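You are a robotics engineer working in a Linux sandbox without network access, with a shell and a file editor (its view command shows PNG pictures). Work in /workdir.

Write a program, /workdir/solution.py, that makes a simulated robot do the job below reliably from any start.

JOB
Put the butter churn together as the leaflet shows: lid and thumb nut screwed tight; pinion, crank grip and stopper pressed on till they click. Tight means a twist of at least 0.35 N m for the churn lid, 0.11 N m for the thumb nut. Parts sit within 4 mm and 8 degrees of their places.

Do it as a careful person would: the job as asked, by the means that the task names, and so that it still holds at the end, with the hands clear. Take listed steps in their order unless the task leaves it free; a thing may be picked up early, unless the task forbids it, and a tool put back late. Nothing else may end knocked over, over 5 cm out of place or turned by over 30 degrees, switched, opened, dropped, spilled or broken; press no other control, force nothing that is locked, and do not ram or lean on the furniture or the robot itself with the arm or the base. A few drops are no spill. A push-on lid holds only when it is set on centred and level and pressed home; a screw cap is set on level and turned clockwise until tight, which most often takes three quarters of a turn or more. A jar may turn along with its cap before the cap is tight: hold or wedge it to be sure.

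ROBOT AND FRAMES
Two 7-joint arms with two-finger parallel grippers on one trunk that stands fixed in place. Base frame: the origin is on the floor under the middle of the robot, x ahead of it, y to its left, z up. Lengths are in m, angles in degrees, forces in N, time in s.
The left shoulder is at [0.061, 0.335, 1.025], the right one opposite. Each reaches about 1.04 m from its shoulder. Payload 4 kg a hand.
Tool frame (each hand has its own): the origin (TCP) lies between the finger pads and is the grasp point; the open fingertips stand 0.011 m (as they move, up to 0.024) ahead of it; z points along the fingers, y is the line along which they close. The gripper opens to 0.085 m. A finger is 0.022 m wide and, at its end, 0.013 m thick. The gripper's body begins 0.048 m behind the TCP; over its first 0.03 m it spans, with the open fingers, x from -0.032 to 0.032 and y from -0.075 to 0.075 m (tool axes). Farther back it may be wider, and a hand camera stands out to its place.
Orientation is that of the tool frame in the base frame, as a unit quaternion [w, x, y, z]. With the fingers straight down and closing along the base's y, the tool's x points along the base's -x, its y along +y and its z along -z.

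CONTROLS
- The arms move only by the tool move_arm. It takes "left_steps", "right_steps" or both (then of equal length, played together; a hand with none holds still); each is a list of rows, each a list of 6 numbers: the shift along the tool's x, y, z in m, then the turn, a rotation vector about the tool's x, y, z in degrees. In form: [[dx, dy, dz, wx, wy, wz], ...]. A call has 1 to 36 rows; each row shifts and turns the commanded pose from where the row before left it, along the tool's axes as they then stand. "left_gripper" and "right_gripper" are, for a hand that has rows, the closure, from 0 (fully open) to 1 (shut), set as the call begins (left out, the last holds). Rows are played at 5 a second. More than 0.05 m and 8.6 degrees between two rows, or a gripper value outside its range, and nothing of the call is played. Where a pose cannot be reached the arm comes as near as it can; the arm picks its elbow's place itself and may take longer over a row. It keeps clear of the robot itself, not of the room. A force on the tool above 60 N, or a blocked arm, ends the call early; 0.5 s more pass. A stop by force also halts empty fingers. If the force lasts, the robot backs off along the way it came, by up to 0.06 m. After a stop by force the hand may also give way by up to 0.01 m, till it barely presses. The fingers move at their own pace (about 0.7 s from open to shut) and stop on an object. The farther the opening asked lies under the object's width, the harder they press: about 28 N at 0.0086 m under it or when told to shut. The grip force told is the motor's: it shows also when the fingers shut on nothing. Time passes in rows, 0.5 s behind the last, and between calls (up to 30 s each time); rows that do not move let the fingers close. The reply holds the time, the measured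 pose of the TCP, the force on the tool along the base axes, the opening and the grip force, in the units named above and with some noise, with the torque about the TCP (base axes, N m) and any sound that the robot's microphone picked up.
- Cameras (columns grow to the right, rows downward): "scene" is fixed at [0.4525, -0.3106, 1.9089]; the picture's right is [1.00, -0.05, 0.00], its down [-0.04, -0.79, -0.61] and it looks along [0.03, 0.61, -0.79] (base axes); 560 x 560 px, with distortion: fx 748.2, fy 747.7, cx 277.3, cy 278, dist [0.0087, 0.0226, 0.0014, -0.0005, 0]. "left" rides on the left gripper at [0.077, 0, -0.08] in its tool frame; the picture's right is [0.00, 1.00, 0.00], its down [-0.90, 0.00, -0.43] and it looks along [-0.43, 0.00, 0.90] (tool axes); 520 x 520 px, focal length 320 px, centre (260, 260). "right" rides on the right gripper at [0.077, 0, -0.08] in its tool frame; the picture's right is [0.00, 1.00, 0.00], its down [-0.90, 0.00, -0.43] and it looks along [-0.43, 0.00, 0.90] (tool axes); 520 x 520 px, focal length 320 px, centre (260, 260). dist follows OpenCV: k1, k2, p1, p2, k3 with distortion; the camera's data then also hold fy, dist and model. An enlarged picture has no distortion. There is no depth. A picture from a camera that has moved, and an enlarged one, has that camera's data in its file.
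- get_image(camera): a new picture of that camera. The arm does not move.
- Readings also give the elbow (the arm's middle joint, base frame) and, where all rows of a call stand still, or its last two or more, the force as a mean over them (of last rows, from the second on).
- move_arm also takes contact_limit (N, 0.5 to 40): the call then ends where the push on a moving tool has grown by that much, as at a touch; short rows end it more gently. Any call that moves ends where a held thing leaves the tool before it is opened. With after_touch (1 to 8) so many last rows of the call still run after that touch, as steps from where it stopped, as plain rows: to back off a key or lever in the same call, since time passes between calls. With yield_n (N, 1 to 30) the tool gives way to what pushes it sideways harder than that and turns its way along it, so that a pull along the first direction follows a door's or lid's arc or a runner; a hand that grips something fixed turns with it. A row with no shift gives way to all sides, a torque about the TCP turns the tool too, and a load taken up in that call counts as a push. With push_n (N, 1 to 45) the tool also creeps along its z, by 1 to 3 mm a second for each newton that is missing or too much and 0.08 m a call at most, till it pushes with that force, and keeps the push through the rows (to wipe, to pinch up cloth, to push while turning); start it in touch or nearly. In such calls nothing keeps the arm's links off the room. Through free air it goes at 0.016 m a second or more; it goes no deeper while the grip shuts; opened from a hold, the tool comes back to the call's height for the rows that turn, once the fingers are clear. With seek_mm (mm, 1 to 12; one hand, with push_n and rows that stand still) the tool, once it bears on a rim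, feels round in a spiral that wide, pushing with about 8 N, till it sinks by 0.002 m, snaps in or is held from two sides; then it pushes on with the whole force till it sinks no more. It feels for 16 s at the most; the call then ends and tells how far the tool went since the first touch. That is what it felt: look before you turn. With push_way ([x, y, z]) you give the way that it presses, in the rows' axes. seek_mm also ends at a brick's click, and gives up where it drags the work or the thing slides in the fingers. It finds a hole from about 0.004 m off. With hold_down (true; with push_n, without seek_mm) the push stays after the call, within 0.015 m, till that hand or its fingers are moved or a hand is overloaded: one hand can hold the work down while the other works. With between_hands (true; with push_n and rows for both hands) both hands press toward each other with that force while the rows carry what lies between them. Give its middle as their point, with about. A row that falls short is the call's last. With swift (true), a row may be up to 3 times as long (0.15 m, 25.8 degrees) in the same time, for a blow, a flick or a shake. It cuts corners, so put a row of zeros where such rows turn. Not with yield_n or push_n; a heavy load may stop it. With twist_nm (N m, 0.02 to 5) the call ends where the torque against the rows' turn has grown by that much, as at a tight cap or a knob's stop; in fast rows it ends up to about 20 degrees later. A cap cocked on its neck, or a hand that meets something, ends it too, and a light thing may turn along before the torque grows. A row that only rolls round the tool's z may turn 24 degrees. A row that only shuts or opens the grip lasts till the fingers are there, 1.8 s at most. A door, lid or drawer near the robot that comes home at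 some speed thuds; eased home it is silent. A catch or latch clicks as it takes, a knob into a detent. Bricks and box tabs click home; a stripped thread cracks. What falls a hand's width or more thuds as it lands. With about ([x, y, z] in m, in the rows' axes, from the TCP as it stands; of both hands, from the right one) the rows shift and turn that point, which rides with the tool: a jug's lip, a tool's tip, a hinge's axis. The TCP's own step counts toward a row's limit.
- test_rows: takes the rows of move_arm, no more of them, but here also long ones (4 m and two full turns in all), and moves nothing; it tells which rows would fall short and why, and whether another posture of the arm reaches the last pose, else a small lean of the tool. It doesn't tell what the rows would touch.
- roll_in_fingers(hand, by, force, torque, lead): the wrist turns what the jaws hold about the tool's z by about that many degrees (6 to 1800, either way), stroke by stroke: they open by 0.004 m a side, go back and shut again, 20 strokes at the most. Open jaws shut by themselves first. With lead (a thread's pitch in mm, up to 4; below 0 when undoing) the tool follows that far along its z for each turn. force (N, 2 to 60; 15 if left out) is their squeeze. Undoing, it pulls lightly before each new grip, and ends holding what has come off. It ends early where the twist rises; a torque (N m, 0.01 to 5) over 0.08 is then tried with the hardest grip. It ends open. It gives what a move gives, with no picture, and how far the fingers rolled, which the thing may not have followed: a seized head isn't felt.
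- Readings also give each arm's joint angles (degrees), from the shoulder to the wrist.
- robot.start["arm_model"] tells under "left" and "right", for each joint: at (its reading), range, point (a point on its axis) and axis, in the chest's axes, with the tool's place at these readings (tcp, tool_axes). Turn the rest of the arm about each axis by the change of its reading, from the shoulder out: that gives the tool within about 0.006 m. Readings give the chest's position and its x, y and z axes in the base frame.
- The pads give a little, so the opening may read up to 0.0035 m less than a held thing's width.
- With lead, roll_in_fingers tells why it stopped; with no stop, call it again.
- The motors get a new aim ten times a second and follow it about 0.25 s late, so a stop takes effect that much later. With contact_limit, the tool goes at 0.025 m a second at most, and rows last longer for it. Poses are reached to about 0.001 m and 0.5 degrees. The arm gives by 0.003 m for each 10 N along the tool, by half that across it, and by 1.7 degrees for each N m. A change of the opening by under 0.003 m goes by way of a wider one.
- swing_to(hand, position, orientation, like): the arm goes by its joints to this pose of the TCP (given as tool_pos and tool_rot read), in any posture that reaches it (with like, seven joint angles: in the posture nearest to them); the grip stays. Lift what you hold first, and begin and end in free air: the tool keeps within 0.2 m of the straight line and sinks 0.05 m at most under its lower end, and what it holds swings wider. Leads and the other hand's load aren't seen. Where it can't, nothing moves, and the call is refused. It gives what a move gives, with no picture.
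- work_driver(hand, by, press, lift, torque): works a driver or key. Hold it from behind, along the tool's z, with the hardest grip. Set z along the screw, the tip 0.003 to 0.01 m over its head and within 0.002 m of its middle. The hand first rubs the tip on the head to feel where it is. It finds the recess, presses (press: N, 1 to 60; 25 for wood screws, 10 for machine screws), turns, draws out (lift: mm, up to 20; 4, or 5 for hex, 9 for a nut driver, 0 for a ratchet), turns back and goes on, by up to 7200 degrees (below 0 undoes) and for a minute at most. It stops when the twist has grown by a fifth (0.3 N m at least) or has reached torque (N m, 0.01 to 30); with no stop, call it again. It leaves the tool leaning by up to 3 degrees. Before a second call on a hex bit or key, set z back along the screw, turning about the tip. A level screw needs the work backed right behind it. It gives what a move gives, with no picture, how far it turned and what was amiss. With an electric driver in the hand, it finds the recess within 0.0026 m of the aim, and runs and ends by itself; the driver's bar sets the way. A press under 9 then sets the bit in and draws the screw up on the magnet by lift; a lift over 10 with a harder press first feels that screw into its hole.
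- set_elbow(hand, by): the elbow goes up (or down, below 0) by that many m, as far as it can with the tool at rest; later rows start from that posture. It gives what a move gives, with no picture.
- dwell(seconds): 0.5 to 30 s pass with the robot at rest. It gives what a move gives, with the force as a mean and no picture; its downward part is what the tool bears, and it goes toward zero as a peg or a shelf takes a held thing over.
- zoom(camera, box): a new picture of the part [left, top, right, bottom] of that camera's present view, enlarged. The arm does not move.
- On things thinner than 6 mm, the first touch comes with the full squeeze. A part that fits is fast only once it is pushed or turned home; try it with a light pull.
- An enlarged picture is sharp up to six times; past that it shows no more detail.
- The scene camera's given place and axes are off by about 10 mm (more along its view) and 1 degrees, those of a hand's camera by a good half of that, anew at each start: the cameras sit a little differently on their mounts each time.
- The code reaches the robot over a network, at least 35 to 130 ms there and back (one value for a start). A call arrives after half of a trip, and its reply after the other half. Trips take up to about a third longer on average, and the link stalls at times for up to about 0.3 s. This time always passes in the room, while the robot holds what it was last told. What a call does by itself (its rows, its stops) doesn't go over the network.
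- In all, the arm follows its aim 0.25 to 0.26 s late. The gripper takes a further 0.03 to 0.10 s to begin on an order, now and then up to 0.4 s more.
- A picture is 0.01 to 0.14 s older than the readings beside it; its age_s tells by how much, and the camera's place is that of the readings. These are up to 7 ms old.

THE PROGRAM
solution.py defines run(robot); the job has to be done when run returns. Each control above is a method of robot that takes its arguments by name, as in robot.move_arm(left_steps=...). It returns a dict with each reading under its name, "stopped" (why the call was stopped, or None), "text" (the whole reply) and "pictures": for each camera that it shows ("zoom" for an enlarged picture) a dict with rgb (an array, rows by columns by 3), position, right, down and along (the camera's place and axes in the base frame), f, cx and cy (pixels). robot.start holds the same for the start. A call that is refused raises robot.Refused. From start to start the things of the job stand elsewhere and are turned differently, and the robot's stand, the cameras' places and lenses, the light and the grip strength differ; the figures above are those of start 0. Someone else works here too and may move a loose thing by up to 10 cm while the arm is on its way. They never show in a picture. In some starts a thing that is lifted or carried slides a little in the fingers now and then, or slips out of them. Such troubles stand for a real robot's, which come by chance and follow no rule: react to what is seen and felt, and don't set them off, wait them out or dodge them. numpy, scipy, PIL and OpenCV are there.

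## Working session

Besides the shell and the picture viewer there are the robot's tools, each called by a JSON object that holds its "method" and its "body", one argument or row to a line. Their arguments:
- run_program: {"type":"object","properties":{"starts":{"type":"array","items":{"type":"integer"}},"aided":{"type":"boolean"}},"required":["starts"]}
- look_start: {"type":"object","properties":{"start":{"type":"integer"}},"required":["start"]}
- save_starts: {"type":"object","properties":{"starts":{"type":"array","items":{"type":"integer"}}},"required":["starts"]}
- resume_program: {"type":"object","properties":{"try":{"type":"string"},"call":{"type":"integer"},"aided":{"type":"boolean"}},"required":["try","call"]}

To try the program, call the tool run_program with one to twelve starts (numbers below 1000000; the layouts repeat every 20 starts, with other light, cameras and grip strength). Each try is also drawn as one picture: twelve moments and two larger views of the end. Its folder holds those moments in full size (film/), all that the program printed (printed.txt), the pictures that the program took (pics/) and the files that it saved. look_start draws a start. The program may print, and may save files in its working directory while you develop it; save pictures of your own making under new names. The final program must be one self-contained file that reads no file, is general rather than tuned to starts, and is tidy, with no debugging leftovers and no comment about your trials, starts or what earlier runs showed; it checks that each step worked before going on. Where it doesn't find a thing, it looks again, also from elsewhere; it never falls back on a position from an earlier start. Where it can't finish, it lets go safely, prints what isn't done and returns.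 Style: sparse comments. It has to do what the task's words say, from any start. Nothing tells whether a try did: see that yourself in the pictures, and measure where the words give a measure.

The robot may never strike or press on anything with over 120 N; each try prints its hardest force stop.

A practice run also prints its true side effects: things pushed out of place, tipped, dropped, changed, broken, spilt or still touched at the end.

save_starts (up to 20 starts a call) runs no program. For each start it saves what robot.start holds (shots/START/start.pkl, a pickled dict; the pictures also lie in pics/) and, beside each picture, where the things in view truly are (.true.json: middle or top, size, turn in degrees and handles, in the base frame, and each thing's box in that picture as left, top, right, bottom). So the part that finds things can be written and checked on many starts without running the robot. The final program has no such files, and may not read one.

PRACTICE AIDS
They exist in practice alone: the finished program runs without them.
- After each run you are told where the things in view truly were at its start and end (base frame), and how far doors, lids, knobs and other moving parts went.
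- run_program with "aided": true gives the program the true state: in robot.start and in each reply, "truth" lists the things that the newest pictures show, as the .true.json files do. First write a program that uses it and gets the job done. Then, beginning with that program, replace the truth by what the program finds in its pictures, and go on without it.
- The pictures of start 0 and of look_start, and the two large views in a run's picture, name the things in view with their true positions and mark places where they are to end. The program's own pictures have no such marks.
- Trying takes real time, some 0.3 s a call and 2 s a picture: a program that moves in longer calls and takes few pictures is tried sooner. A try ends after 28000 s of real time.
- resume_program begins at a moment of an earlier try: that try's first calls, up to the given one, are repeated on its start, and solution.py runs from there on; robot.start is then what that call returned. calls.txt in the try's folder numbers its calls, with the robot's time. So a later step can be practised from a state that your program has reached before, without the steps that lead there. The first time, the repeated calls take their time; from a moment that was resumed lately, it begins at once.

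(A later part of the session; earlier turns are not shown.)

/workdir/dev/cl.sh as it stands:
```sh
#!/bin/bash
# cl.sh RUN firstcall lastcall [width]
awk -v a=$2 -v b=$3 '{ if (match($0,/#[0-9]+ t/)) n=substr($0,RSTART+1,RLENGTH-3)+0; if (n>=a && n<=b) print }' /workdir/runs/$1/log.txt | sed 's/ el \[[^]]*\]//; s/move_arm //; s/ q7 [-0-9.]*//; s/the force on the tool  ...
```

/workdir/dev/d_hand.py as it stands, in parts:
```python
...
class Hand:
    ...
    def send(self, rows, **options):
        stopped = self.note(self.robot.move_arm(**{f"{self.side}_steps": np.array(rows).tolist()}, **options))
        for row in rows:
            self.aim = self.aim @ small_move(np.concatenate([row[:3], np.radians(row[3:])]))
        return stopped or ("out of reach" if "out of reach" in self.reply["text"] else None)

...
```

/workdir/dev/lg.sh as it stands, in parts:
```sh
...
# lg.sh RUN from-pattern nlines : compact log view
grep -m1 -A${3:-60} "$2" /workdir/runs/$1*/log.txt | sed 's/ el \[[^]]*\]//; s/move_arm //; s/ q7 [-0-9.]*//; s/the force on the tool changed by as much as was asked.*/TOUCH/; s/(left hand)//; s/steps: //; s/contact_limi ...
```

```bash
cd /workdir; for s in 100 101; do echo == $s; awk '/PULL/{p=1} /TRUTH/&&p==1{next} p{print} /ZOOMKEYS/{p=2;c=0} p==2{c++; if(c>7)p=0}' runs/040_start$s/log.txt | sed 's/ el \[[^]]*\]//; s/move_arm //; s/ q7 [-0-9.]*//; s/steps: //; s/ Tz.* w 0.0[0-9]*//' | cut -c1-210; done
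```

```text
== 100
 PULL pinion
 #166 t276.6 dwell {seconds: 1} (583.1,529.8,926.9 yaw -45.5 tilt 0.4) F [0.9, 0.1, 0.4]
 #167 t278.4 {6} (582.9,529.8,928.6 yaw -45.5 tilt 0.6) F [0.1, -0.7, -0.8]
 #168 t280.1 {6} (583.0,529.9,929.5 yaw -45.5 tilt 0.6) F [-0.6, 0.1, -1.8]
 #169 t281.9 {6} (583.0,530.0,931.2 yaw -45.5 tilt 0.6) F [-0.2, -0.8, -1.8]
 #170 t283.6 {6} (583.1,530.0,932.7 yaw -45.5 tilt 0.5) F [0.0, 0.0, -1.6]
 #171 t285.4 {6} (583.0,530.1,934.1 yaw -45.5 tilt 0.6) F [0.2, 0.0, -0.8]
 #172 t287.2 {6} (582.9,530.0,935.8 yaw -45.5 tilt 0.6) F [0.1, -0.2, -1.4]
 ZOOMKEYS ['stopped', 'text', '1.73 times; it has an f, cx and cy of its own', 'truth', 'pictures'] 1.73 times; it has an f, cx and cy of its own
 TRUTH churn jar [0.563, 0.548, 0.802] -43.0 tilt 0 [0.74, 0.865]
 TRUTH churn dasher [0.583, 0.53, 0.837] -13.0 tilt 0 [0.755, 0.918]
 TRUTH pinion gear [0.583, 0.53, 0.913] 37.0 tilt 0 [0.903, 0.923]
 #174 t288.6 {4, contact_limit: 6} (582.6,529.8,927.1 yaw -45.5 tilt 0.5) F [-1.5, -0.2, 0.3]
 #175 t289.5 {1, gripper: 0.638} (583.0,529.8,927.3 yaw -45.5 tilt 0.5) F [-0.8, 0.6, 0.0]
 #176 t291.3 {6} (582.2,529.8,987.6 yaw -45.5 tilt 0.5) F [-0.4, 0.2, -0.3]
 locate pinion Fit(581.9,530.7,896.1 yaw -35.6 tilt 0.0) s=0.86
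 PULL grip
 #290 t610.5 dwell {seconds: 1} (650.4,461.0,976.1 yaw -26.3 tilt 6.5) F [-1.6, 2.1, 0.2]
 #291 t612.2 {6} (650.2,461.3,976.4 yaw -26.2 tilt 6.6) F [-0.8, 1.1, -1.6]
 #292 t614.0 {6} (649.9,461.8,977.9 yaw -26.2 tilt 6.6) F [-1.6, 1.4, -2.3]
 #293 t615.7 {6} (649.8,462.0,978.9 yaw -26.2 tilt 6.6) F [-1.7, 1.4, -3.0]
 #294 t617.5 {6} (650.2,461.5,980.4 yaw -26.1 tilt 6.6) F [-2.0, 0.6, -3.8]
 #295 t619.2 {6} (650.5,461.3,983.7 yaw -26.2 tilt 6.6) F [1.1, -0.7, 0.1] heard: pop
 ZOOMKEYS ['stopped', 'text', '1.73 times; it has an f, cx and cy of its own', 'truth', 'pictures'] 1.73 times; it has an f, cx and cy of its own
 TRUTH churn jar [0.568, 0.546, 0.802] -45.0 tilt 0 [0.74, 0.865]
 TRUTH churn dasher [0.586, 0.527, 0.828] -14.0 tilt 0 [0.747, 0.909]
 TRUTH crank grip [0.654, 0.46, 0.958] 73.0 tilt 3 [0.935, 0.98]
 #297 t620.7 {4, contact_limit: 6} (650.8,461.5,978.8 yaw -26.3 tilt 6.6) F [0.4, 0.0, 4.0]
 #298 t622.2 {5, push_n: 7.0} (651.4,461.6,976.8 yaw -26.3 tilt 6.6) F [0.7, -0.7, 6.6]
 #299 t623.8 {5, push_n: 12.0} (652.4,460.6,974.6 yaw -26.6 tilt 6.9) F [1.7, -0.7, 11.3] heard: snap
 #300 t625.3 {5, push_n: 1.0} (652.1,460.4,976.0 yaw -26.6 tilt 6.7) F [2.6, -1.5, 2.0]
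 PULL stopper
 #321 t659.3 dwell {seconds: 1} (563.9,552.2,906.7 yaw -45.6 tilt 0.5) F [-3.2, -0.3, 2.0]
 #322 t661.0 {6} (565.0,552.4,907.6 yaw -45.6 tilt 0.4) F [-0.2, -0.9, -4.8]
 #323 t662.8 {6} (565.1,551.9,907.7 yaw -45.6 tilt 0.4) F [-0.1, 0.2, -5.0]
 #324 t663.7 {2} (565.1,551.9,907.7 yaw -45.6 tilt 0.4) F [-0.3, 0.6, -6.6]
 #325 t665.5 {6} (564.6,552.1,911.7 yaw -45.7 tilt 0.5) F [-0.8, 0.6, 0.4] heard: pop
 ZOOMKEYS ['stopped', 'text', '1.73 times; it has an f, cx and cy of its own', 'truth', 'pictures'] 1.73 times; it has an f, cx and cy of its own
 TRUTH churn jar [0.568, 0.547, 0.802] -46.0 tilt 0 [0.74, 0.865]
 TRUTH churn dasher [0.587, 0.528, 0.828] -15.0 tilt 0 [0.747, 0.909]
 TRUTH stopper [0.564, 0.552, 0.89] -20.0 tilt 1 [0.876, 0.904]
 #327 t666.7 {3, contact_limit: 6} (564.5,551.7,908.0 yaw -45.6 tilt 0.5) F [-0.6, 2.6, 1.9]
 #328 t668.3 {5, push_n: 7.0} (564.2,552.5,906.9 yaw -45.6 tilt 0.2) F [-2.6, 1.9, 6.4] heard: snap
 #329 t669.8 {5, push_n: 1.0} (564.1,552.3,906.9 yaw -45.6 tilt 0.3) F [0.5, 3.0, 0.7]
 #330 t670.8 {1, gripper: 0.616} (564.4,551.5,906.4 yaw -45.6 tilt 0.3) F [-0.1, 0.1, 0.0]
== 101
 PULL pinion
 #169 t258.9 dwell {seconds: 1} (536.5,494.5,926.4 yaw -10.3 tilt 0.3) F [0.4, 2.4, 0.2]
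 #170 t260.7 {6} (536.7,494.6,927.9 yaw -10.3 tilt 0.2) F [0.5, 0.4, -1.6]
 #171 t262.4 {6} (537.1,494.7,928.8 yaw -10.3 tilt 0.1) F [0.4, -0.5, -1.5]
 #172 t264.1 {6} (537.3,494.4,930.2 yaw -10.3 tilt 0.2) F [-0.1, 0.5, -0.2]
 #173 t265.9 {6} (537.4,494.4,931.8 yaw -10.3 tilt 0.3) F [-0.8, 0.3, -0.3]
 #174 t267.6 {6} (537.5,494.5,932.7 yaw -10.3 tilt 0.3) F [-0.9, -0.5, -1.6]
 #175 t269.4 {6} (536.8,494.5,934.5 yaw -10.3 tilt 0.4) F [0.7, 0.4, -0.5]
 ZOOMKEYS ['stopped', 'text', '1.73 times; it has an f, cx and cy of its own', 'truth', 'pictures'] 1.73 times; it has an f, cx and cy of its own
 TRUTH churn jar [0.517, 0.507, 0.802] -27.0 tilt 0 [0.74, 0.865]
 TRUTH churn dasher [0.54, 0.494, 0.836] 43.0 tilt 0 [0.755, 0.917]
 TRUTH pinion gear [0.539, 0.494, 0.912] 65.0 tilt 0 [0.902, 0.922]
 #177 t270.8 {4, contact_limit: 6} (537.3,494.1,926.4 yaw -10.2 tilt 0.2) F [-0.1, 0.5, 2.1]
 #178 t271.7 {1, gripper: 0.644} (537.4,494.3,925.1 yaw -10.2 tilt 0.3) F [-0.1, 1.4, -0.2]
 #179 t273.4 {6} (537.6,493.0,986.2 yaw -10.2 tilt 0.3) F [-0.4, 0.1, 0.3]
 locate pinion Fit(539.6,493.2,894.4 yaw -7.0 tilt 0.0) s=0.78
 PULL grip
 #302 t599.0 dwell {seconds: 1} (622.9,436.4,978.0 yaw -34.8 tilt 5.8) F [-0.9, -0.8, 1.0]
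 #303 t600.7 {6} (622.5,437.3,979.2 yaw -34.7 tilt 5.8) F [-0.8, 0.0, -1.0]
 #304 t602.6 {6} (623.2,437.9,979.6 yaw -34.8 tilt 5.7) F [-1.3, 1.5, -3.0]
 #305 t604.3 {6} (623.0,437.3,981.2 yaw -34.7 tilt 5.8) F [-2.6, 0.7, -4.7]
 #306 t606.1 {6} (622.5,437.9,982.2 yaw -34.7 tilt 5.8) F [-2.1, 1.7, -4.4]
 #307 t607.8 {6} (622.4,438.2,983.3 yaw -34.8 tilt 5.9) F [-1.8, 1.2, -4.6]
 #308 t609.6 {6} (623.0,437.0,987.6 yaw -34.8 tilt 5.9) F [0.8, -0.1, -0.2] heard: pop
 #309 t610.5 {2} (622.9,437.2,987.5 yaw -34.8 tilt 5.8) F [0.9, 0.1, 0.0]
 ZOOMKEYS ['stopped', 'text', '1.73 times; it has an f, cx and cy of its own', 'truth', 'pictures'] 1.73 times; it has an f, cx and cy of its own
 TRUTH churn jar [0.522, 0.504, 0.802] -34.0 tilt 0 [0.74, 0.865]
 TRUTH churn dasher [0.544, 0.489, 0.828] 37.0 tilt 0 [0.747, 0.909]
 TRUTH crank grip [0.624, 0.436, 0.96] 24.0 tilt 3 [0.937, 0.982]
 #311 t611.9 {4, contact_limit: 6} (623.6,437.6,981.7 yaw -34.3 tilt 6.1) F [-0.8, 0.5, 2.9]
 #312 t613.4 {5, push_n: 7.0} (623.9,437.4,979.3 yaw -34.3 tilt 6.1) F [-1.0, -0.1, 5.4]
 #313 t615.0 {5, push_n: 12.0} (625.0,436.5,976.9 yaw -34.3 tilt 6.5) F [-0.8, -0.7, 10.9] heard: snap
 #314 t616.5 {5, push_n: 1.0} (624.9,436.4,977.7 yaw -34.4 tilt 6.5) F [3.0, -0.2, 2.4]
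 PULL stopper
 #334 t648.0 dwell {seconds: 1} (513.2,508.3,907.6 yaw -32.0 tilt 0.1) F [1.2, 0.1, 2.6]
 #335 t649.7 {6} (513.1,508.4,907.6 yaw -32.0 tilt 0.4) F [2.3, -1.7, -2.1]
 #336 t651.5 {6} (513.0,508.4,907.6 yaw -32.0 tilt 0.3) F [0.2, -0.4, -5.5]
 #337 t652.4 {2} (513.0,508.4,907.6 yaw -32.0 tilt 0.3) F [0.0, 0.1, -6.0]
 #338 t654.1 {6} (513.4,508.4,911.5 yaw -32.0 tilt 0.1) F [-0.4, -0.8, 0.3] heard: pop
 #339 t655.1 {2} (513.4,508.4,911.5 yaw -32.0 tilt 0.1) F [-0.1, -1.0, 0.0]
 #340 t656.8 {6} (513.6,508.3,913.5 yaw -32.0 tilt 0.2) F [-1.8, -0.1, 1.2]
 #341 t658.6 {6} (513.0,508.7,915.1 yaw -32.0 tilt 0.1) F [-0.3, -0.2, 0.4]
 #342 t660.3 {6} (512.9,508.5,916.2 yaw -32.0 tilt 0.1) F [0.6, 0.2, 0.4]
 ZOOMKEYS ['stopped', 'text', '1.73 times; it has an f, cx and cy of its own', 'truth', 'pictures'] 1.73 times; it has an f, cx and cy of its own
 TRUTH churn jar [0.52, 0.505, 0.802] -32.0 tilt 0 [0.74, 0.865]
 TRUTH churn dasher [0.543, 0.491, 0.828] 39.0 tilt 0 [0.747, 0.909]
 TRUTH stopper [0.513, 0.508, 0.894] -31.0 tilt 1 [0.88, 0.908]
 #344 t661.7 {4, contact_limit: 6} (513.3,507.7,908.5 yaw -32.0 tilt 0.1) F [-0.9, 2.0, 2.0]
 #345 t663.2 {5, push_n: 7.0} (513.1,508.1,907.6 yaw -32.0 tilt 0.1) F [-1.5, 1.6, 6.0] heard: snap
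 #346 t664.8 {5, push_n: 1.0} (513.1,508.1,907.6 yaw -32.0 tilt 0.3) F [0.8, 2.8, 1.3]
 #347 t665.7 {1, gripper: 0.615} (513.2,507.0,907.6 yaw -32.0 tilt 0.3) F [-0.3, -0.4, -0.2]
```

```bash
cd /workdir; dev/cl.sh 040_start100 76 112 | cut -c1-200
```

```text
  #77 t128.3 {11} (598.9,528.8,1049.9 yaw 0.5 tilt 0.3) F [-0.8, 0.0, -1.1] Tz 0.03 w 0.0298
  locate jar Fit(578.9,528.0,739.3 yaw -161.3 tilt 0.0) s=0.57
  scan jar:0.38@579,528,t0#79
  #80 t136.2 {31} (620.1,399.7,1060.3 yaw -135.1 tilt 0.3) F [0.1, -0.4, -1.7] Tz 0.01 w 0.0298
  locate jar Fit(580.0,528.3,739.3 yaw -40.7 tilt 0.0) s=0.67
  locate jar Fit(660.8,40.3,739.3 yaw -74.9 tilt 0.0) s=0.12
  locate jar Fit(359.1,396.3,739.3 yaw -147.4 tilt 0.0) s=0.15
  locate jar Fit(642.4,72.9,739.3 yaw 150.6 tilt 0.0) s=0.15
  locate jar Fit(645.1,73.3,739.3 yaw 136.2 tilt 0.0) s=0.17
  scan jar:0.67@580,528,t0#82
  AT jar (580.0,528.3,739.3 yaw -40.7 tilt 0.0) mid [0.58   0.5283 0.8033]
  TRUTH churn jar [0.559, 0.545, 0.802] -41.0 tilt 0 [0.74, 0.865]
 < search [] 
! set_on Trouble('the churn is not where it was')
> set_on lid
 #87 t144.0 {21} (632.1,471.8,976.9 yaw -47.3 tilt 0.1) F [0.3, -0.4, -1.2] Tz 0.02 w 0.0298
 locate jar Fit(575.7,527.0,739.3 yaw -39.7 tilt 0.0) s=0.41
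 > search jar
  #89 t146.9 {11} (600.4,529.6,1049.0 yaw 0.3 tilt 0.2) F [0.3, 0.1, -1.5] Tz -0.02 w 0.0298
  locate jar Fit(578.7,528.1,739.3 yaw -152.9 tilt 0.0) s=0.58
  scan jar:0.38@579,528,t0#91
  #92 t154.5 {31} (620.5,401.2,1059.5 yaw -135.0 tilt 0.3) F [0.1, 0.8, -1.7] Tz 0.02 w 0.0298
  locate jar Fit(580.0,528.6,739.3 yaw -40.6 tilt 0.0) s=0.65
  locate jar Fit(712.6,-101.0,739.3 yaw 52.2 tilt 0.0) s=0.22
  locate jar Fit(307.4,423.9,739.3 yaw 69.8 tilt 0.0) s=0.15
  locate jar Fit(641.1,73.4,739.3 yaw 139.5 tilt 0.0) s=0.16
  locate jar Fit(643.2,73.1,739.3 yaw 137.6 tilt 0.0) s=0.13
  scan jar:0.65@580,529,t0#94
  AT jar (580.0,528.6,739.3 yaw -40.6 tilt 0.0) mid [0.58   0.5286 0.8033]
  TRUTH churn jar [0.559, 0.545, 0.802] -41.0 tilt 0 [0.74, 0.865]
 < search [] 
! set_on Trouble('the churn is not where it was')
> set_on lid
 #99 t163.2 {21} (631.4,472.6,977.2 yaw -47.5 tilt 0.4) F [0.1, -0.7, -1.8] Tz 0.0 w 0.0298
 locate jar Fit(579.1,528.5,739.3 yaw -40.5 tilt 0.0) s=0.49
 > shaft_tip
 < shaft_tip [0.5788 0.5287 0.9078] 
 grip lid s=0.63 skew 0.1 (-1.4,-0.5,-44.1 yaw 0.5 tilt 0.1) True
 #103 t165.8 {6} (579.9,527.6,972.9 yaw -47.1 tilt 0.3) F [0.3, -0.1, -1.2] Tz -0.02 w 0.0298
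 grip lid s=0.65 skew 0.1 (-1.4,-0.5,-44.1 yaw 0.4 tilt 0.1) True
 #105 t167.7 {6, cl: 6} (580.2,528.4,957.7 yaw -47.1 tilt 0.1) F [-0.1, -0.7, -1.4] Tz 0.02 w 0.0298
 > slide_on (579.1,528.5,857.8 yaw -46.5 tilt 0.0) (578.8,528.7,893.8 yaw -46.5 tilt 0.0)
  #106 t171.2 {15, cl: 6} (578.9,528.4,901.7 yaw -47.0 tilt 0.3) F [-2.7, -0.5, 1.6] Tz 0.02 w 0.0298
  #107 t172.8 {5, push_n: 7.0} (578.9,528.4,901.6 yaw -47.0 tilt 0.3) F [-4.5, -0.8, 4.3] Tz 0.02 w 0.0298
 < slide_on True 
> fasten lid
 #108 t178.8 {26, push_n: 14.0, twist_nm: 0.17} (579.2,528.0,897.5 yaw 105.7 tilt 0.4) F [-0.8, -4.8, 12.3] Tz 0.05 w 0.0298
 #109 t180.4 {5, push_n: 1.0} (578.5,528.8,898.1 yaw 105.3 tilt 0.5) F [2.0, -2.5, -1.0] Tz -0.07 w 0.0298
 #110 t181.3 {1, gripper: 0.461} (576.8,530.7,897.2 yaw 105.3 tilt 0.2) F [0.0, 0.1, 0.7] Tz -0.01 w 0.0463
 #111 t182.9 {5} (575.9,533.8,982.0 yaw 105.3 tilt 0.4) F [0.7, -0.2, 0.2] Tz 0.02 w 0.0463
 #112 t183.9 {2} (575.8,533.9,981.6 yaw 105.3 tilt 0.5) F [0.4, -0.7, 0.9] Tz 0.03 w 0.0463
```

```bash
cd /workdir; dev/cl.sh 040_start100 72 76 | cut -c1-200; cat dev/ov.py; grep -h "locate jar" runs/03[3-9]*/log.txt runs/040*/log.txt | grep -v "^  locate" | sed 's/.*s=//' | sort -n | awk '{printf "%s ",$1}'; python3 dev/ov.py 040_start100 76,88,100
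```

```text
 #72 t120.5 {1, gripper: 1.0} (678.4,373.7,783.8 yaw -22.3 tilt 0.2) F [-0.9, -0.1, 0.1] Tz 0.0 w 0.0298
 #73 t122.0 {5} (678.4,373.8,813.1 yaw -22.3 tilt 0.2) F [0.0, 0.4, -2.7] Tz -0.02 w 0.0298
 grip lid s=0.64 skew 0.2 (-1.4,-0.4,-44.0 yaw 0.5 tilt 0.2) True
> set_on lid
 #75 t125.4 {13} (629.2,471.7,976.7 yaw -47.6 tilt 0.0) F [-0.5, 0.7, -2.0] Tz 0.0 w 0.0298
 locate jar Fit(575.7,527.3,739.3 yaw -41.7 tilt 0.0) s=0.42
 > search jar
#!/usr/bin/env python3
# ov.py run [first last | n,n,n] -> v/a.png overlays of last fits per picture
import sys,pickle,cv2,glob,numpy as np
run=glob.glob('/workdir/runs/'+sys.argv[1]+'*')[0]; S=pickle.load(open(run+'/snap.pkl','rb'))
files=sorted(glob.glob(run+'/pics/*_zoom.png'),key=lambda f:int(f.split('/')[-1].split('_')[0]))
ns=[int(l.split()[0]) for l in open(run+'/calls.txt') if l.split()[-1]=='zoom']
F=dict(zip(ns[::-1],files[::-1])); ns=sorted(F)
if len(sys.argv)>3: ns=[n for n in ns if int(sys.argv[2])<=n<=int(sys.argv[3])]
elif len(sys.argv)>2: ns=[int(x) for x in sys.argv[2].split(',')]
ims=[]
for n in ns:
    im=cv2.imread(F[n]); last={}
    for s in S:
        if s['n']==n and (s['name'] not in last or s['score']>last[s['name']]['score']-0.05): last[s['name']]=s
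    for s in last.values():
        for U in s['U']:
            for u in U: cv2.circle(im,(int(round(float(u[0]))),int(round(float(u[1])))),1,(0,255,0),-1)
    cv2.putText(im,f'{n} '+' '.join(f"{k} {s['score']:.2f}" for k,s in last.items()),(5,22),0,0.7,(0,255,255),2)
    ims.append(im)
c=min(len(ims),3 if len(ims)<=6 else 4); sz=520 if len(ims)<=3 else 440 if len(ims)<=6 else 360
ims=[cv2.resize(i,(sz,sz),interpolation=cv2.INTER_AREA) for i in ims]
while len(ims)%c: ims.append(ims[0]*0)
cv2.imwrite('/workdir/v/a.png',np.vstack([np.hstack(ims[i:i+c]) for i in range(0,len(ims),c)]))
0.08 0.09 0.09 0.09 0.09 0.09 0.09 0.09 0.09 0.10 0.10 0.10 0.10 0.10 0.10 0.10 0.10 0.10 0.10 0.10 0.10 0.10 0.10 0.10 0.11 0.11 0.11 0.11 0.11 0.11 0.11 0.11 0.11 0.11 0.11 0.11 0.11 0.12 0.12 0.12 0.12 0.12 0.12 0.12 0.12 0.12 0.12 0.12 0.13 0.13 0.13 0.13 0.13 0.13 0.13 0.13 0.13 0.13 0.13 0.13 0.13 0.13 0.13 0.13 0.13 0.14 0.14 0.14 0.14 0.14 0.14 0.14 0.14 0.14 0.14 0.14 0.14 0.14 0.14 0.14 0.14 0.14 0.14 0.14 0.15 0.15 0.15 0.15 0.15 0.15 0.15 0.15 0.15 0.15 0.15 0.15 0.15 0.15 0.16 0.16 0.16 0.16 0.16 0.16 0.16 0.16 0.16 0.16 0.16 0.16 0.16 0.16 0.16 0.16 0.16 0.16 0.16 0.16 0.16 0.16 0.16 0.17 0.17 0.17 0.17 0.17 0.17 0.17 0.17 0.17 0.17 0.17 0.17 0.17 0.17 0.17 0.17 0.17 0.17 0.17 0.17 0.18 0.18 0.18 0.18 0.18 0.18 0.18 0.18 0.18 0.18 0.18 0.18 0.18 0.18 0.18 0.18 0.18 0.18 0.19 0.19 0.19 0.19 0.19 0.19 0.19 0.19 0.19 0.19 0.19 0.19 0.19 0.19 0.20 0.20 0.20 0.20 0.20 0.20 0.20 0.20 0.20 0.20 0.20 0.20 0.20 0.20 0.20 0.20 0.20 0.20 0.20 0.20 0.20 0.20 0.20 0.20 0.20 0.21 0.21 0.21 0.21 0.21 0.21 0.21 0.21 0.21 0.21 0.21 0.21 0.21 0.21 0.21 0.22 0.22 0.22 0.22 0.22 0.22 0.22 0.22 0.22 0.22 0.22 0.22 0.22 0.22 0.22 0.22 0.22 0.22 0.22 0.23 0.23 0.23 0.23 0.23 0.23 0.23 0.23 0.23 0.23 0.23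 0.23 0.23 0.23 0.23 0.23 0.23 0.23 0.23 0.23 0.23 0.23 0.23 0.23 0.23 0.24 0.24 0.24 0.24 0.24 0.24 0.24 0.24 0.24 0.24 0.24 0.25 0.25 0.25 0.25 0.25 0.25 0.25 0.25 0.25 0.25 0.25 0.25 0.25 0.25 0.25 0.25 0.25 0.25 0.25 0.25 0.25 0.25 0.25 0.25 0.26 0.26 0.26 0.26 0.26 0.26 0.26 0.26 0.26 0.26 0.26 0.26 0.26 0.26 0.26 0.26 0.26 0.26 0.26 0.26 0.26 0.27 0.27 0.27 0.27 0.27 0.27 0.27 0.27 0.27 0.27 0.27 0.27 0.27 0.27 0.27 0.28 0.28 0.28 0.28 0.28 0.28 0.28 0.28 0.28 0.28 0.28 0.29 0.29 0.29 0.29 0.29 0.29 0.29 0.29 0.29 0.29 0.29 0.30 0.30 0.30 0.30 0.30 0.30 0.30 0.30 0.31 0.31 0.32 0.32 0.32 0.33 0.33 0.33 0.33 0.33 0.33 0.33 0.34 0.35 0.35 0.35 0.36 0.36 0.36 0.36 0.39 0.39 0.40 0.40 0.40 0.40 0.41 0.41 0.42 0.42 0.42 0.42 0.42 0.43 0.43 0.43 0.43 0.44 0.45 0.46 0.46 0.46 0.47 0.47 0.47 0.47 0.47 0.47 0.47 0.48 0.48 0.48 0.49 0.49 0.50 0.50 0.50 0.50 0.50 0.51 0.51 0.51 0.51 0.51 0.51 0.52 0.52 0.52 0.52 0.52 0.52 0.52 0.52 0.53 0.53 0.53 0.53 0.53 0.53 0.53 0.54 0.54 0.54 0.54 0.54 0.55 0.55 0.55 0.55 0.56 0.56 0.56 0.56 0.56 0.56 0.56 0.56 0.57 0.57 0.58 0.58 0.58 0.58 0.58 0.58 0.58 0.59 0.59 0.59 0.60 0.60 0.60 0.60 0.60 0.60 0.60 0.60 0.60 0.60 0.60 0.60 0.60 0.61 0.61 0.61 0.61 0.61 0.61 0.61 0.61 0.61 0.61 0.62 0.62 0.62 0.62 0.62 0.62 0.62 0.62 0.62 0.62 0.62 0.62 0.62 0.62 0.63 0.63 0.63 0.63 0.63 0.63 0.63 0.63 0.63 0.63 0.63 0.63 0.63 0.63 0.63 0.64 0.64 0.64 0.64 0.64 0.64 0.64 0.64 0.64 0.64 0.65 0.65 0.65 0.65 0.65 0.65 0.65 0.65 0.65 0.65 0.65 0.66 0.66 0.66 0.66 0.66 0.66 0.66 0.66 0.66 0.67 0.67 0.67 0.67 0.67 0.67 0.67 0.67 0.67 0.67 0.67 0.67 0.67 0.67 0.67 0.67 0.67 0.68 0.68 0.68 0.68 0.68 0.68 0.68 0.68 0.68 0.68 0.69 0.69 0.69 0.69 0.69 0.69 0.69 0.69 0.69 0.69 0.69 0.69 0.69 0.69 0.70 0.70 0.70 0.70 0.70 0.70 0.70 0.71 0.71 0.71 0.71 0.71 0.71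 0.71 0.71 0.72 0.72 0.72 0.72 0.72 0.72 0.73 0.73 0.73 0.73 0.74 0.74 0.74 0.76 0.76 0.76 0.76 0.77 0.78 
```

```bash
cd /workdir; cat dev/c_vision.py
```

```text
# ------------------------------------------------------------------ vision

EDGE_CONTRAST = 0.015


class View:
    """A picture with its camera's pose, corrected by the mounting error `mount`."""

    def __init__(self, picture, mount=None):
        self.told = Pose(picture["position"], Rotation.from_matrix(
            np.column_stack([picture[k] for k in ("right", "down", "along")])).as_matrix())
        self.pose = self.told @ (mount or Pose())
        self.f, self.centre = picture["f"], np.array([picture["cx"], picture["cy"]]) - 0.5
        self.tone = np.log(cv2.GaussianBlur(np.asarray(picture["rgb"], np.float32), (0, 0), 0.9) + 25)
        self.size = np.array(self.tone.shape[1::-1])
        self.screens, self.shade = [], []

    def gradients(self):
        return [cv2.Sobel(self.tone, cv2.CV_32F, *d) / 8 for d in ((1, 0), (0, 1))]

    def project(self, X):
        C = (np.asarray(X) - self.pose.p) @ self.pose.R
        return self.centre + self.f * C[..., :2] / np.maximum(C[..., 2:], 1e-3)

    def rays(self, U):
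        U = (np.asarray(U, float) - self.centre) / self.f
        return np.concatenate([U, np.ones_like(U[..., :1])], axis=-1) @ self.pose.R.T

    def on_plane(self, U, z):
        d = self.rays(U)
        return self.pose.p + d * (z - self.pose.p[2]) / d[..., 2:]

    def scale(self, X):
        return self.f / ((X - self.pose.p) @ self.pose.axis)

    def sample(self, image, U):
        flat = np.asarray(U, np.float32).reshape(-1, U.shape[-2], 2)
        out = cv2.remap(image, flat, None, cv2.INTER_LINEAR, borderMode=cv2.BORDER_REPLICATE)
        return out.reshape(U.shape[:-1] + image.shape[2:])

    def silhouette(self, things):
        mask = np.zeros(self.tone.shape[:2], np.uint8)
        for shape, pose in things:
            for skin in shape.skins:
                X = pose(skin)
                X = X[(X - self.pose.p) @ self.pose.axis > 0.004]
                if len(X):
                    cv2.fillConvexPoly(mask, cv2.convexHull(self.project(X).round().astype(np.int32)), 1)
        return mask

    def screen(self, things):
        """Note what may hide other things: first the fingers."""
        self.screens = things
        self.shade = [self.silhouette([thing]) > 0 for thing in things]

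    def sees(self, X, margin=3):
        U = self.project(X)
        seen = ((U > margin) & (U < self.size - 1 - margin)).all(axis=1)
        u, v = np.clip(U, 0, self.size - 1).astype(int).T
        for (shape, pose), shade in zip(self.screens, self.shade):
            doubt, back = seen & shade[v, u], pose.inv()
            if doubt.any():
                seen[doubt] = ~shape.hides(back(X[doubt]), back(self.pose.p))
        return seen

    def outline(self, shape, pose, gap):
        """The shape's edges as they should show: points in its frame, pixels and pixel normals."""
        P, T = shape.edges(pose.inv()(self.pose.p), gap)
        X = pose(P)
        U = self.project(X)
        along = self.project(pose(P + 1e-4 * T)) - U
        keep = self.sees(X) & (np.linalg.norm(along, axis=1) > 2e-5 * self.scale(X))
        return P[keep], U[keep], unit(along[keep])[:, ::-1] * [1, -1]

    def contrast(self, U, N, span):
        """Edge strength along each normal, at whole pixels from -span to span."""
        steps = np.arange(-span - 1, span + 2)[:, None]
        line = U[:, None] + N[:, None] * steps
        side = N[:, None, ::-1] * [1.5, -1.5]
        tone = sum(self.sample(self.tone, line + k * side) for k in (-1, 0, 1)) / 3
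        change = (tone[:, 2:] - tone[:, :-2]) / 2
        grey = change.mean(axis=2, keepdims=True)
        return np.sqrt(grey[..., 0] ** 2 + 2 * ((change - grey) ** 2).sum(axis=2))

    @lru_cache(maxsize=4)
    def edge_field(self, pitch):
        """Edge directions as doubled angles, their length the edge's weight, spread over `pitch` pixels."""
        if pitch:
            return cv2.GaussianBlur(self.edge_field(0), (0, 0), 0.5 * pitch)
        dx, dy = (np.dstack([d.mean(axis=2), 1.4 * (d - d.mean(axis=2, keepdims=True))]) for d in self.gradients())
        xx, yy, xy = (dx * dx).sum(axis=2), (dy * dy).sum(axis=2), (dx * dy).sum(axis=2)
        return np.dstack([xx - yy, 2 * xy]) / (xx + yy + (1.5 * EDGE_CONTRAST) ** 2)[..., None]

    def match(self, U, N, width):
        """For each edge point the offset to the likeliest edge near it, and that edge's weight."""
        span = int(2.5 * width) + 2
        g = self.contrast(U, N, span)
        offsets = np.arange(1 - span, span)
        peak = (g[:, 1:-1] >= g[:, :-2]) & (g[:, 1:-1] > g[:, 2:])
        strength = g[:, 1:-1] ** 2 / (g[:, 1:-1] ** 2 + EDGE_CONTRAST ** 2) * peak
        best = np.argmax(strength * g[:, 1:-1] ** 0.3 * np.exp(-0.5 * (offsets / width) ** 2), axis=1)
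        i = np.arange(len(U))
        a, b, c = g[i, best], g[i, best + 1], g[i, best + 2]
        return offsets[best] + np.clip(0.5 * (c - a) / (2 * b - a - c + 1e-9), -0.5, 0.5), strength[i, best]


class Fit:
    def __init__(self, pose, score, matches=()):
        self.pose, self.score, self.matches = pose, score, matches


def best(fits):
    return max(fits, key=lambda fit: fit.score)


def edge_gap(shape):
    return max(1.2 * MM, shape.reach / 25)


def refine(views, shape, pose, freedom, axes=None, widths=(1.5, 0.8, 0.4, 0.3), hinge=None):
    """Pull the shape's edges onto the pictures' edges.

    `freedom` is how far it may be off along and about `axes` (mm, degrees); widths are in mm.
    """
    sigma = np.concatenate([np.multiply(freedom[:3], MM), np.radians(freedom[3:])])
    axes = np.eye(3) if axes is None else axes
    total, score, matches = np.zeros(6), 0.0, []
    for width in widths:
        pivot = pose(shape.middle if hinge is None else hinge)
        rows, gaps, weights, spreads, matches = [], [], [], [], []
        for view in views:
            P, U, N = view.outline(shape, pose, edge_gap(shape))
            if len(P) < 12:
                continue
            X = pose(P)
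            spread = max(width * MM * view.scale(pivot), 1.2)
            offset, weight = view.match(U, N, spread)
            pull = np.column_stack([((view.project(X + 1e-5 * a) - U) * N).sum(axis=1) / 1e-5 for a in np.eye(3)])
            rows.append(np.hstack([pull @ axes, np.cross(X - pivot, pull) @ axes]) * sigma)
            gaps.append(offset)
            weights.append(weight)
            spreads.append(np.full(len(P), spread))
            matches.append((view, P, U + N * offset[:, None], N, weight))
        if not rows:
            return Fit(pose, 0.0)
        J, gap, weight, spread = np.vstack(rows), *map(np.concatenate, (gaps, weights, spreads))
        step = np.zeros(6)
        for _ in range(6):
            w = weight / (1 + ((gap - J @ step) / (0.6 * spread)) ** 2) / (2 * spread) ** 2
            step = np.linalg.solve(J.T @ (J * w[:, None]) + np.eye(6), J.T @ (w * gap) - total)
        total += step
        move = step * sigma
        pose = pose.turned(Rotation.from_rotvec(axes @ move[3:]).as_matrix(), pivot).shifted(axes @ move[:3])
        score = float(np.mean(weight * np.exp(-0.5 * ((gap - J @ step) / (0.8 * spread)) ** 2)))
    return Fit(pose, score, matches)


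def slide(view, shape, pose, reach, axes=None, blur=0.5 * MM):
    """Try the shape's outline at every shift within `reach` along the first two `axes`."""
    axes = np.eye(3) if axes is None else axes
    P, U, N = view.outline(shape, pose, 1.6 * max(edge_gap(shape), 1.5 * blur))
    if len(P) < 12:
        return Fit(pose, 0.0)
    middle = pose(shape.middle)
    pitch = max(blur, 1 / view.scale(middle), reach / 25)
    ticks = np.arange(-int(reach / pitch), int(reach / pitch) + 1) * pitch
    shifts = np.dstack(np.meshgrid(ticks, ticks)).reshape(-1, 2) @ axes[:, :2].T
    x, y, z = np.float32(view.pose.inv()(pose(P)).T)[:, None] + np.float32(shifts @ view.pose.R).T[..., None]
    u, v = (w / z * np.float32(view.f) + np.float32(c) for w, c in zip((x, y), view.centre))
    field = cv2.remap(view.edge_field(max(1, round(pitch * view.scale(middle)))), u, v, cv2.INTER_LINEAR)
    across = np.column_stack([N[:, 0] ** 2 - N[:, 1] ** 2, 2 * N[:, 0] * N[:, 1]])
    scores = np.einsum("ij,j", field.reshape(len(shifts), -1), np.float32(across).ravel()) / len(P)
    return Fit(pose.shifted(shifts[np.argmax(scores)]), float(scores.max()))
```

View /workdir/v/a.png

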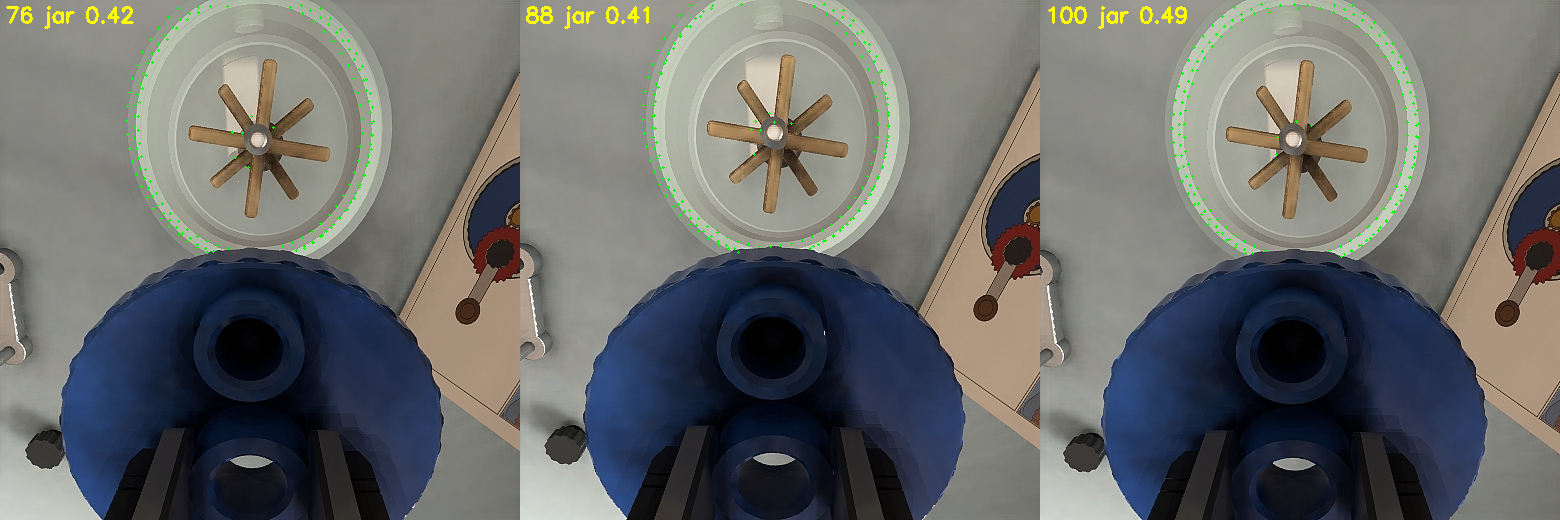

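```bash
cd /workdir; cat dev/c2_search.py; for f in runs/03[3-9]*/log.txt runs/040*/log.txt; do grep -A3 "^> set_on lid" $f | grep "^ locate jar" | sed 's/.*s=//' ; done | sort -n | tr '\n' ' '
```

```text
# ------------------------------------------------------------------ search

ON_TABLE, ROUGHLY = (3, 3, 0.05, 0, 0, 6), (4, 4, 2, 1, 1, 8)


def disc(radius):
    return cv2.getStructuringElement(cv2.MORPH_ELLIPSE, (2 * int(radius) + 1,) * 2)


def tint(tone):
    """Red against green, yellow against blue, and brightness."""
    return tone @ np.array([[1, 0.5, 1 / 3], [-1, 0.5, 1 / 3], [0, -1, 1 / 3]], np.float32)


def bare_table(view, slope, scale):
    """Masks of the large, plain, grey parts of a wide picture and of what the largest of them spans."""
    hue = tint(view.tone)[..., :2]
    plain = (slope < max(0.016, 3 * np.median(slope))) & (view.silhouette(view.screens[:1]) == 0)
    plain &= np.linalg.norm(hue - np.median(hue[plain & (view.tone.mean(axis=2) > 4.5)], axis=0), axis=2) < 0.1
    plain = cv2.morphologyEx(plain.astype(np.uint8), cv2.MORPH_OPEN, disc(0.005 * scale))
    _, labels, stats, _ = cv2.connectedComponentsWithStats(plain, connectivity=4)
    areas = np.append(0, stats[1:, cv2.CC_STAT_AREA])
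    hull = cv2.convexHull(cv2.findNonZero(np.uint8(labels == areas.argmax())))
    return areas[labels] > 0.008 * scale ** 2, cv2.fillConvexPoly(0 * plain, hull, 1) > 0


def cores(mask, spacing):
    """The middles and radii of a mask's round patches, largest first; in pixels."""
    depth = cv2.GaussianBlur(cv2.distanceTransform(np.uint8(mask), cv2.DIST_L2, 5), (0, 0), 1)
    peaks = np.argwhere((depth == cv2.dilate(depth, disc(spacing))) & (depth > 3))
    return sorted(((peak[::-1], depth[tuple(peak)]) for peak in peaks), key=lambda core: -core[1])


def blobs(view, table, known):
    """Places and radii of whatever stands on the bare table, or at its edge, and is not among the `known`."""
    scale = view.f / (view.pose.p[2] - table)
    slope = np.hypot(*view.gradients()).max(axis=2)
    bare, spanned = bare_table(view, slope, scale)
    taken = cv2.dilate(view.silhouette(known + view.screens[:1]), disc(0.004 * scale)) > 0
    ground, ring = np.float32(bare + 0.5 * taken), np.array([spin(a)[:2, 0] for a in range(0, 360, 10)])
    found = []
    for mask in (~bare & ~taken & spanned, ~bare & ~taken):
        for u, pixels in cores(mask, 0.008 * scale):
            radius = pixels / view.scale(view.on_plane(u, table))
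            point = view.on_plane(u, table + 0.55 * radius)
            sharp = view.sample(slope, u + ring[:, None] * np.arange(pixels + 1)[:, None]).max(axis=1)
            if (0.007 < radius < 0.09 and 0.25 < distance_out(point) < 0.96
                    and view.sample(ground, u + ring * (1.5 * pixels + 5)).mean() > 0.3
                    and np.percentile(sharp, 75) > 0.035
                    and all(np.linalg.norm(point - other) > 1.2 * size or radius > 1.2 * size for other, size in found)):
                found.append((point, radius))
    return found


def leanings(pose, *angles):
    return [pose] + [pose.turned(turn(spin(b)[:, 0], a), pose.p) for a in angles for b in range(0, 360, 30)]


def spins(shape, pose, swing, blur):
    """The pose turned about the upright through its middle, by up to `swing` degrees either way."""
    period = shape.period if abs(pose.axis[2]) > 0.99 else 360
    if period == 0:
        return [pose]
    step = min(max(np.degrees(3 * blur / shape.reach), 2), period / 4)
    count = int(min(swing, period / 2) / step)
    return [pose.turned(spin(k * step), pose(shape.middle)) for k in range(-count, count + 1)]


def locate(view, shape, guesses, reach, freedom, swing=0):
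    """The best fit within `reach` (m, sideways) and `swing` (degrees) of any of the guesses."""
    blur = np.clip(reach / 16, 0.5 * MM, max(MM, shape.reach / 30))
    starts = [slide(view, shape, pose, reach, blur=blur) for guess in guesses
              for pose in spins(shape, guess, swing, blur)]
    starts.sort(key=lambda start: -start.score)
    widths = np.array([1.5, 1, 0.7, 0.4, 0.3]) * np.linspace(max(1, 1.3 * blur / MM), 1, 5)
    return best(refine([view], shape, start.pose, freedom, widths=widths) for start in starts[:4])


def resting(name, R, point, floor):
    """The thing with its middle over `point`, turned by R and lying on `floor`; the dasher stands in its block."""
    shape = SHAPES[name]
    lift = BLOCK_FOOT * (name == "dasher") if R[2, 2] > 0.999 else -(shape.skin @ R[2]).min()
    return Pose((*(point - R @ shape.middle)[:2], floor + lift), R)


def identify(view, name, point, floor, fallen, freedom, doubt=0.0):
    """The best fit of a thing that rests near `point`, upright or, if it may have `fallen`, in any way."""
    shape, upright = SHAPES[name], resting(name, np.eye(3), point, floor)
    guesses, play = (leanings(upright, 3.2), ROUGHLY) if fallen and name == "dasher" else ([upright], freedom)
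    reach = max(0.004 + 0.6 * shape.reach, doubt)
    lying = [resting(name, spin(yaw) @ R, point, floor) for R in (PARTS[name].rests if fallen else ())
             for yaw in range(0, 360, 90)]
    return best([locate(view, shape, guesses, reach, play, 180)]
                + [locate(view, shape, [pose], reach, ROUGHLY, 48) for pose in lying])


def shows_hue(view, name):
    """Whether any patch of the picture has about the thing's hue."""
    _, least, most = LOOKS[name]
    hue = tint(view.tone[::4, ::4])[..., :2]
    hue -= np.median(hue, axis=(0, 1))
    return (np.abs(hue - np.clip(hue, least[:2], most[:2])).max(axis=2) < 0.06).mean() > 0.004


def colour_of(view, name, pose):
    """The thing's tint, and the tone of its darker reds, against what lies round it."""
    scale = view.scale(pose.p)
    inside = cv2.distanceTransform(view.silhouette([(SHAPES[name], pose)]), cv2.DIST_L2, 3) > MM * scale
    around = ~inside & (cv2.distanceTransform(np.uint8(~inside), cv2.DIST_L2, 3) < 0.015 * scale)
    if not (inside.any() and around.any()):
        return np.zeros(4)
    tone, ground = view.tone[inside], np.median(view.tone[around], axis=0)
    return np.append(np.median(tint(tone), axis=0) - tint(ground), np.percentile(tone[:, 0], 10) - ground[0])


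def likeness(view, name, fit):
    """The fit's score, less what is wrong with its colour and what is hidden of it."""
    shape, (_, least, most) = SHAPES[name], LOOKS[name]
    colour = colour_of(view, name, fit.pose)
    edges, _ = shape.edges(fit.pose.inv()(view.pose.p), 2 * edge_gap(shape))
    hidden = 1 - view.sees(fit.pose(edges)).mean()
    return fit.score - np.abs(colour - np.clip(colour, least, most)) @ [1.5, 1.5, 0.5, 0.7] - 0.7 * hidden


def solve_mount(sights, mount):
    """The camera's mounting error and the table's height, from fits of still things in many pictures."""
    names = sorted({name for name, _ in sights})
    places = [np.median([fit.pose.p for n, fit in sights if n == name], axis=0) for name in names]

    def misfit(x):
        out = []
        for name, fit in sights:
            view, P, U, N, weight = fit.matches[0]
            view.pose = view.told @ mount @ small_move(x[:6])
            k = 7 + 2 * names.index(name)
            pose = Pose((*x[k:k + 2], x[6]), fit.pose.R)
            out.append(((view.project(pose(P)) - U) * N).sum(axis=1) * weight / view.scale(pose.p))
        return np.concatenate(out) / (0.2 * MM)

    x = np.concatenate([np.zeros(6), [np.median([p[2] for p in places])], *(p[:2] for p in places)])
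    for loss in ("soft_l1", "cauchy"):
        x = least_squares(misfit, x, loss=loss, x_scale=1e-3, max_nfev=40).x
    misfit(x)
    return mount @ small_move(x[:6]), x[6], {name: x[7 + 2 * k:9 + 2 * k] for k, name in enumerate(names)}


0.32 0.39 0.40 0.41 0.42 0.47 0.47 0.47 0.47 0.48 0.49 0.51 0.51 0.51 0.52 0.52 0.52 0.52 0.53 0.53 0.53 0.54 0.54 0.54 0.54 0.55 0.56 0.56 0.56 0.56 0.57 0.58 0.58 0.58 0.58 0.60 0.60 0.60 0.60 0.60 0.60 0.61 0.61 0.62 0.63 0.63 0.63 0.63 0.63 0.63 0.64 0.64 0.64 0.65 0.65 0.67 0.68 
```

```bash
cd /workdir; cat dev/off.py; cat dev/ed.py; ls runs/040_start100/pics | sed -n 40,50p
```

```text
import pickle,sys,time,os,glob,json
for f in ['a_geom','b_shapes','b2_parts','c_vision','c2_search','d_hand','f_bench','g_job']:
    if os.path.exists(f'/workdir/dev/{f}.py'): exec(compile(open(f'/workdir/dev/{f}.py').read(),f,'exec'))
np.set_printoptions(precision=4, suppress=True, linewidth=160)
NAMES={'stopper':'stopper','drive gear':'gear','pinion gear':'pinion','shaft bush':'bush','churn jar':'jar','churn crank':'crank','thumb nut':'nut','crank grip':'grip','churn lid':'lid','churn dasher':'dasher','dasher block':'block'}
def ps(p): return f'({p.p[0]*1e3:.1f},{p.p[1]*1e3:.1f},{p.p[2]*1e3:.1f} yaw {p.yaw:.1f} tilt {p.tilt:.1f})'
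def draw(view,items,k=1,text=''):
    im=cv2.resize((np.exp(view.tone)-25).clip(0,255)[:,:,::-1].astype('uint8'),None,fx=k,fy=k).copy()
    for shape,pose in items:
        P,U,N=view.outline(shape,pose,edge_gap(shape))
        for u in U: cv2.circle(im,tuple(((u+.5)*k-.5).round().astype(int)),1,(0,255,0),-1)
    cv2.putText(im,text,(5,22),0,0.7,(0,0,255),2)
    return im
def sheet(ims,path='/workdir/v/a.png',cols=4,size=None):
    ims=[cv2.resize(i,(size,size),interpolation=cv2.INTER_AREA) if size else i for i in ims]
    while len(ims)%cols: ims.append(ims[0]*0)
    cv2.imwrite(path,np.vstack([np.hstack(ims[i:i+cols]) for i in range(0,len(ims),cols)]))
def truepose(t):
    n=NAMES[t['name']]; R=spin(t['yaw']); p=np.array([*t['centre'][:2],t['foot_top_z'][0]])
    if n=='crank': p-=R[:,0]*.030
    if n=='jar': p+=R[:,0]*.0265
    return Pose(p,R)
class Run:
    def __init__(s,tag):
        s.dir=glob.glob('/workdir/runs/'+tag+'*')[0]; s.S=pickle.load(open(s.dir+'/snap.pkl','rb'))
        files=sorted(glob.glob(s.dir+'/pics/*_zoom.png'),key=lambda f:int(f.split('/')[-1].split('_')[0]))
        ns=[int(l.split()[0]) for l in open(s.dir+'/calls.txt') if l.split()[-1]=='zoom']
        s.F=dict(zip(ns[::-1],files[::-1]))
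        c=glob.glob(s.dir+'/state_cal.json'); s.mount=Pose(*json.load(open(c[0]))['mount']) if c else Pose()
    def fits(s,name):
        last={}
        for x in s.S:
            if x['name']==name and (x['n'] not in last or x['score']>last[x['n']]['score']-0.05): last[x['n']]=x
        return last
    def view(s,n,opening=None):
        d=json.load(open(s.F[n][:-3]+'json')); d['rgb']=cv2.imread(s.F[n])[:,:,::-1]
        v=View(d,s.mount); v.tool=v.told@CAMERA.inv(); v.n=n
        o=[x['opening'] for x in s.S if x['n']==n]
        v.screen([(finger_shape(opening or (o[0] if o else 0.085)),v.tool)])
        return v
def survey(tag):
    d=glob.glob('/workdir/runs/'+tag+'*')[0]
    return pickle.load(open(d+'/saved.pkl','rb')), pickle.load(open(d+'/mount.pkl','rb'))
def data(tag):
    d=glob.glob('/workdir/runs/'+tag+'*')[0]; D=pickle.load(open(d+'/data.pkl','rb'))
    mount=Pose(*json.load(open(d+'/state_cal.json'))['mount'])
    return D,mount
def dview(p,mount=None):
    v=View({**p,'rgb':cv2.imdecode(p['rgb'],1)},mount); v.tool=v.told@CAMERA.inv(); v.screen([(finger_shape(0.085),v.tool)]); return v
def sub(path, old, new):
    path='/workdir/dev/'+path
    s=open(path).read(); assert s.count(old)==1,(path,old[:70],s.count(old)); open(path,'w').write(s.replace(old,new))
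def between(path, a, b, new):
    path='/workdir/dev/'+path
    s=open(path).read(); i=s.index(a); j=s.index(b,i) if b else len(s); open(path,'w').write(s[:i]+new+s[j:])
024_zoom.png
025_zoom.json
025_zoom.png
026_zoom.json
026_zoom.png
030_zoom.json
030_zoom.png
031_zoom.json
031_zoom.png
032_zoom.json
032_zoom.png
```

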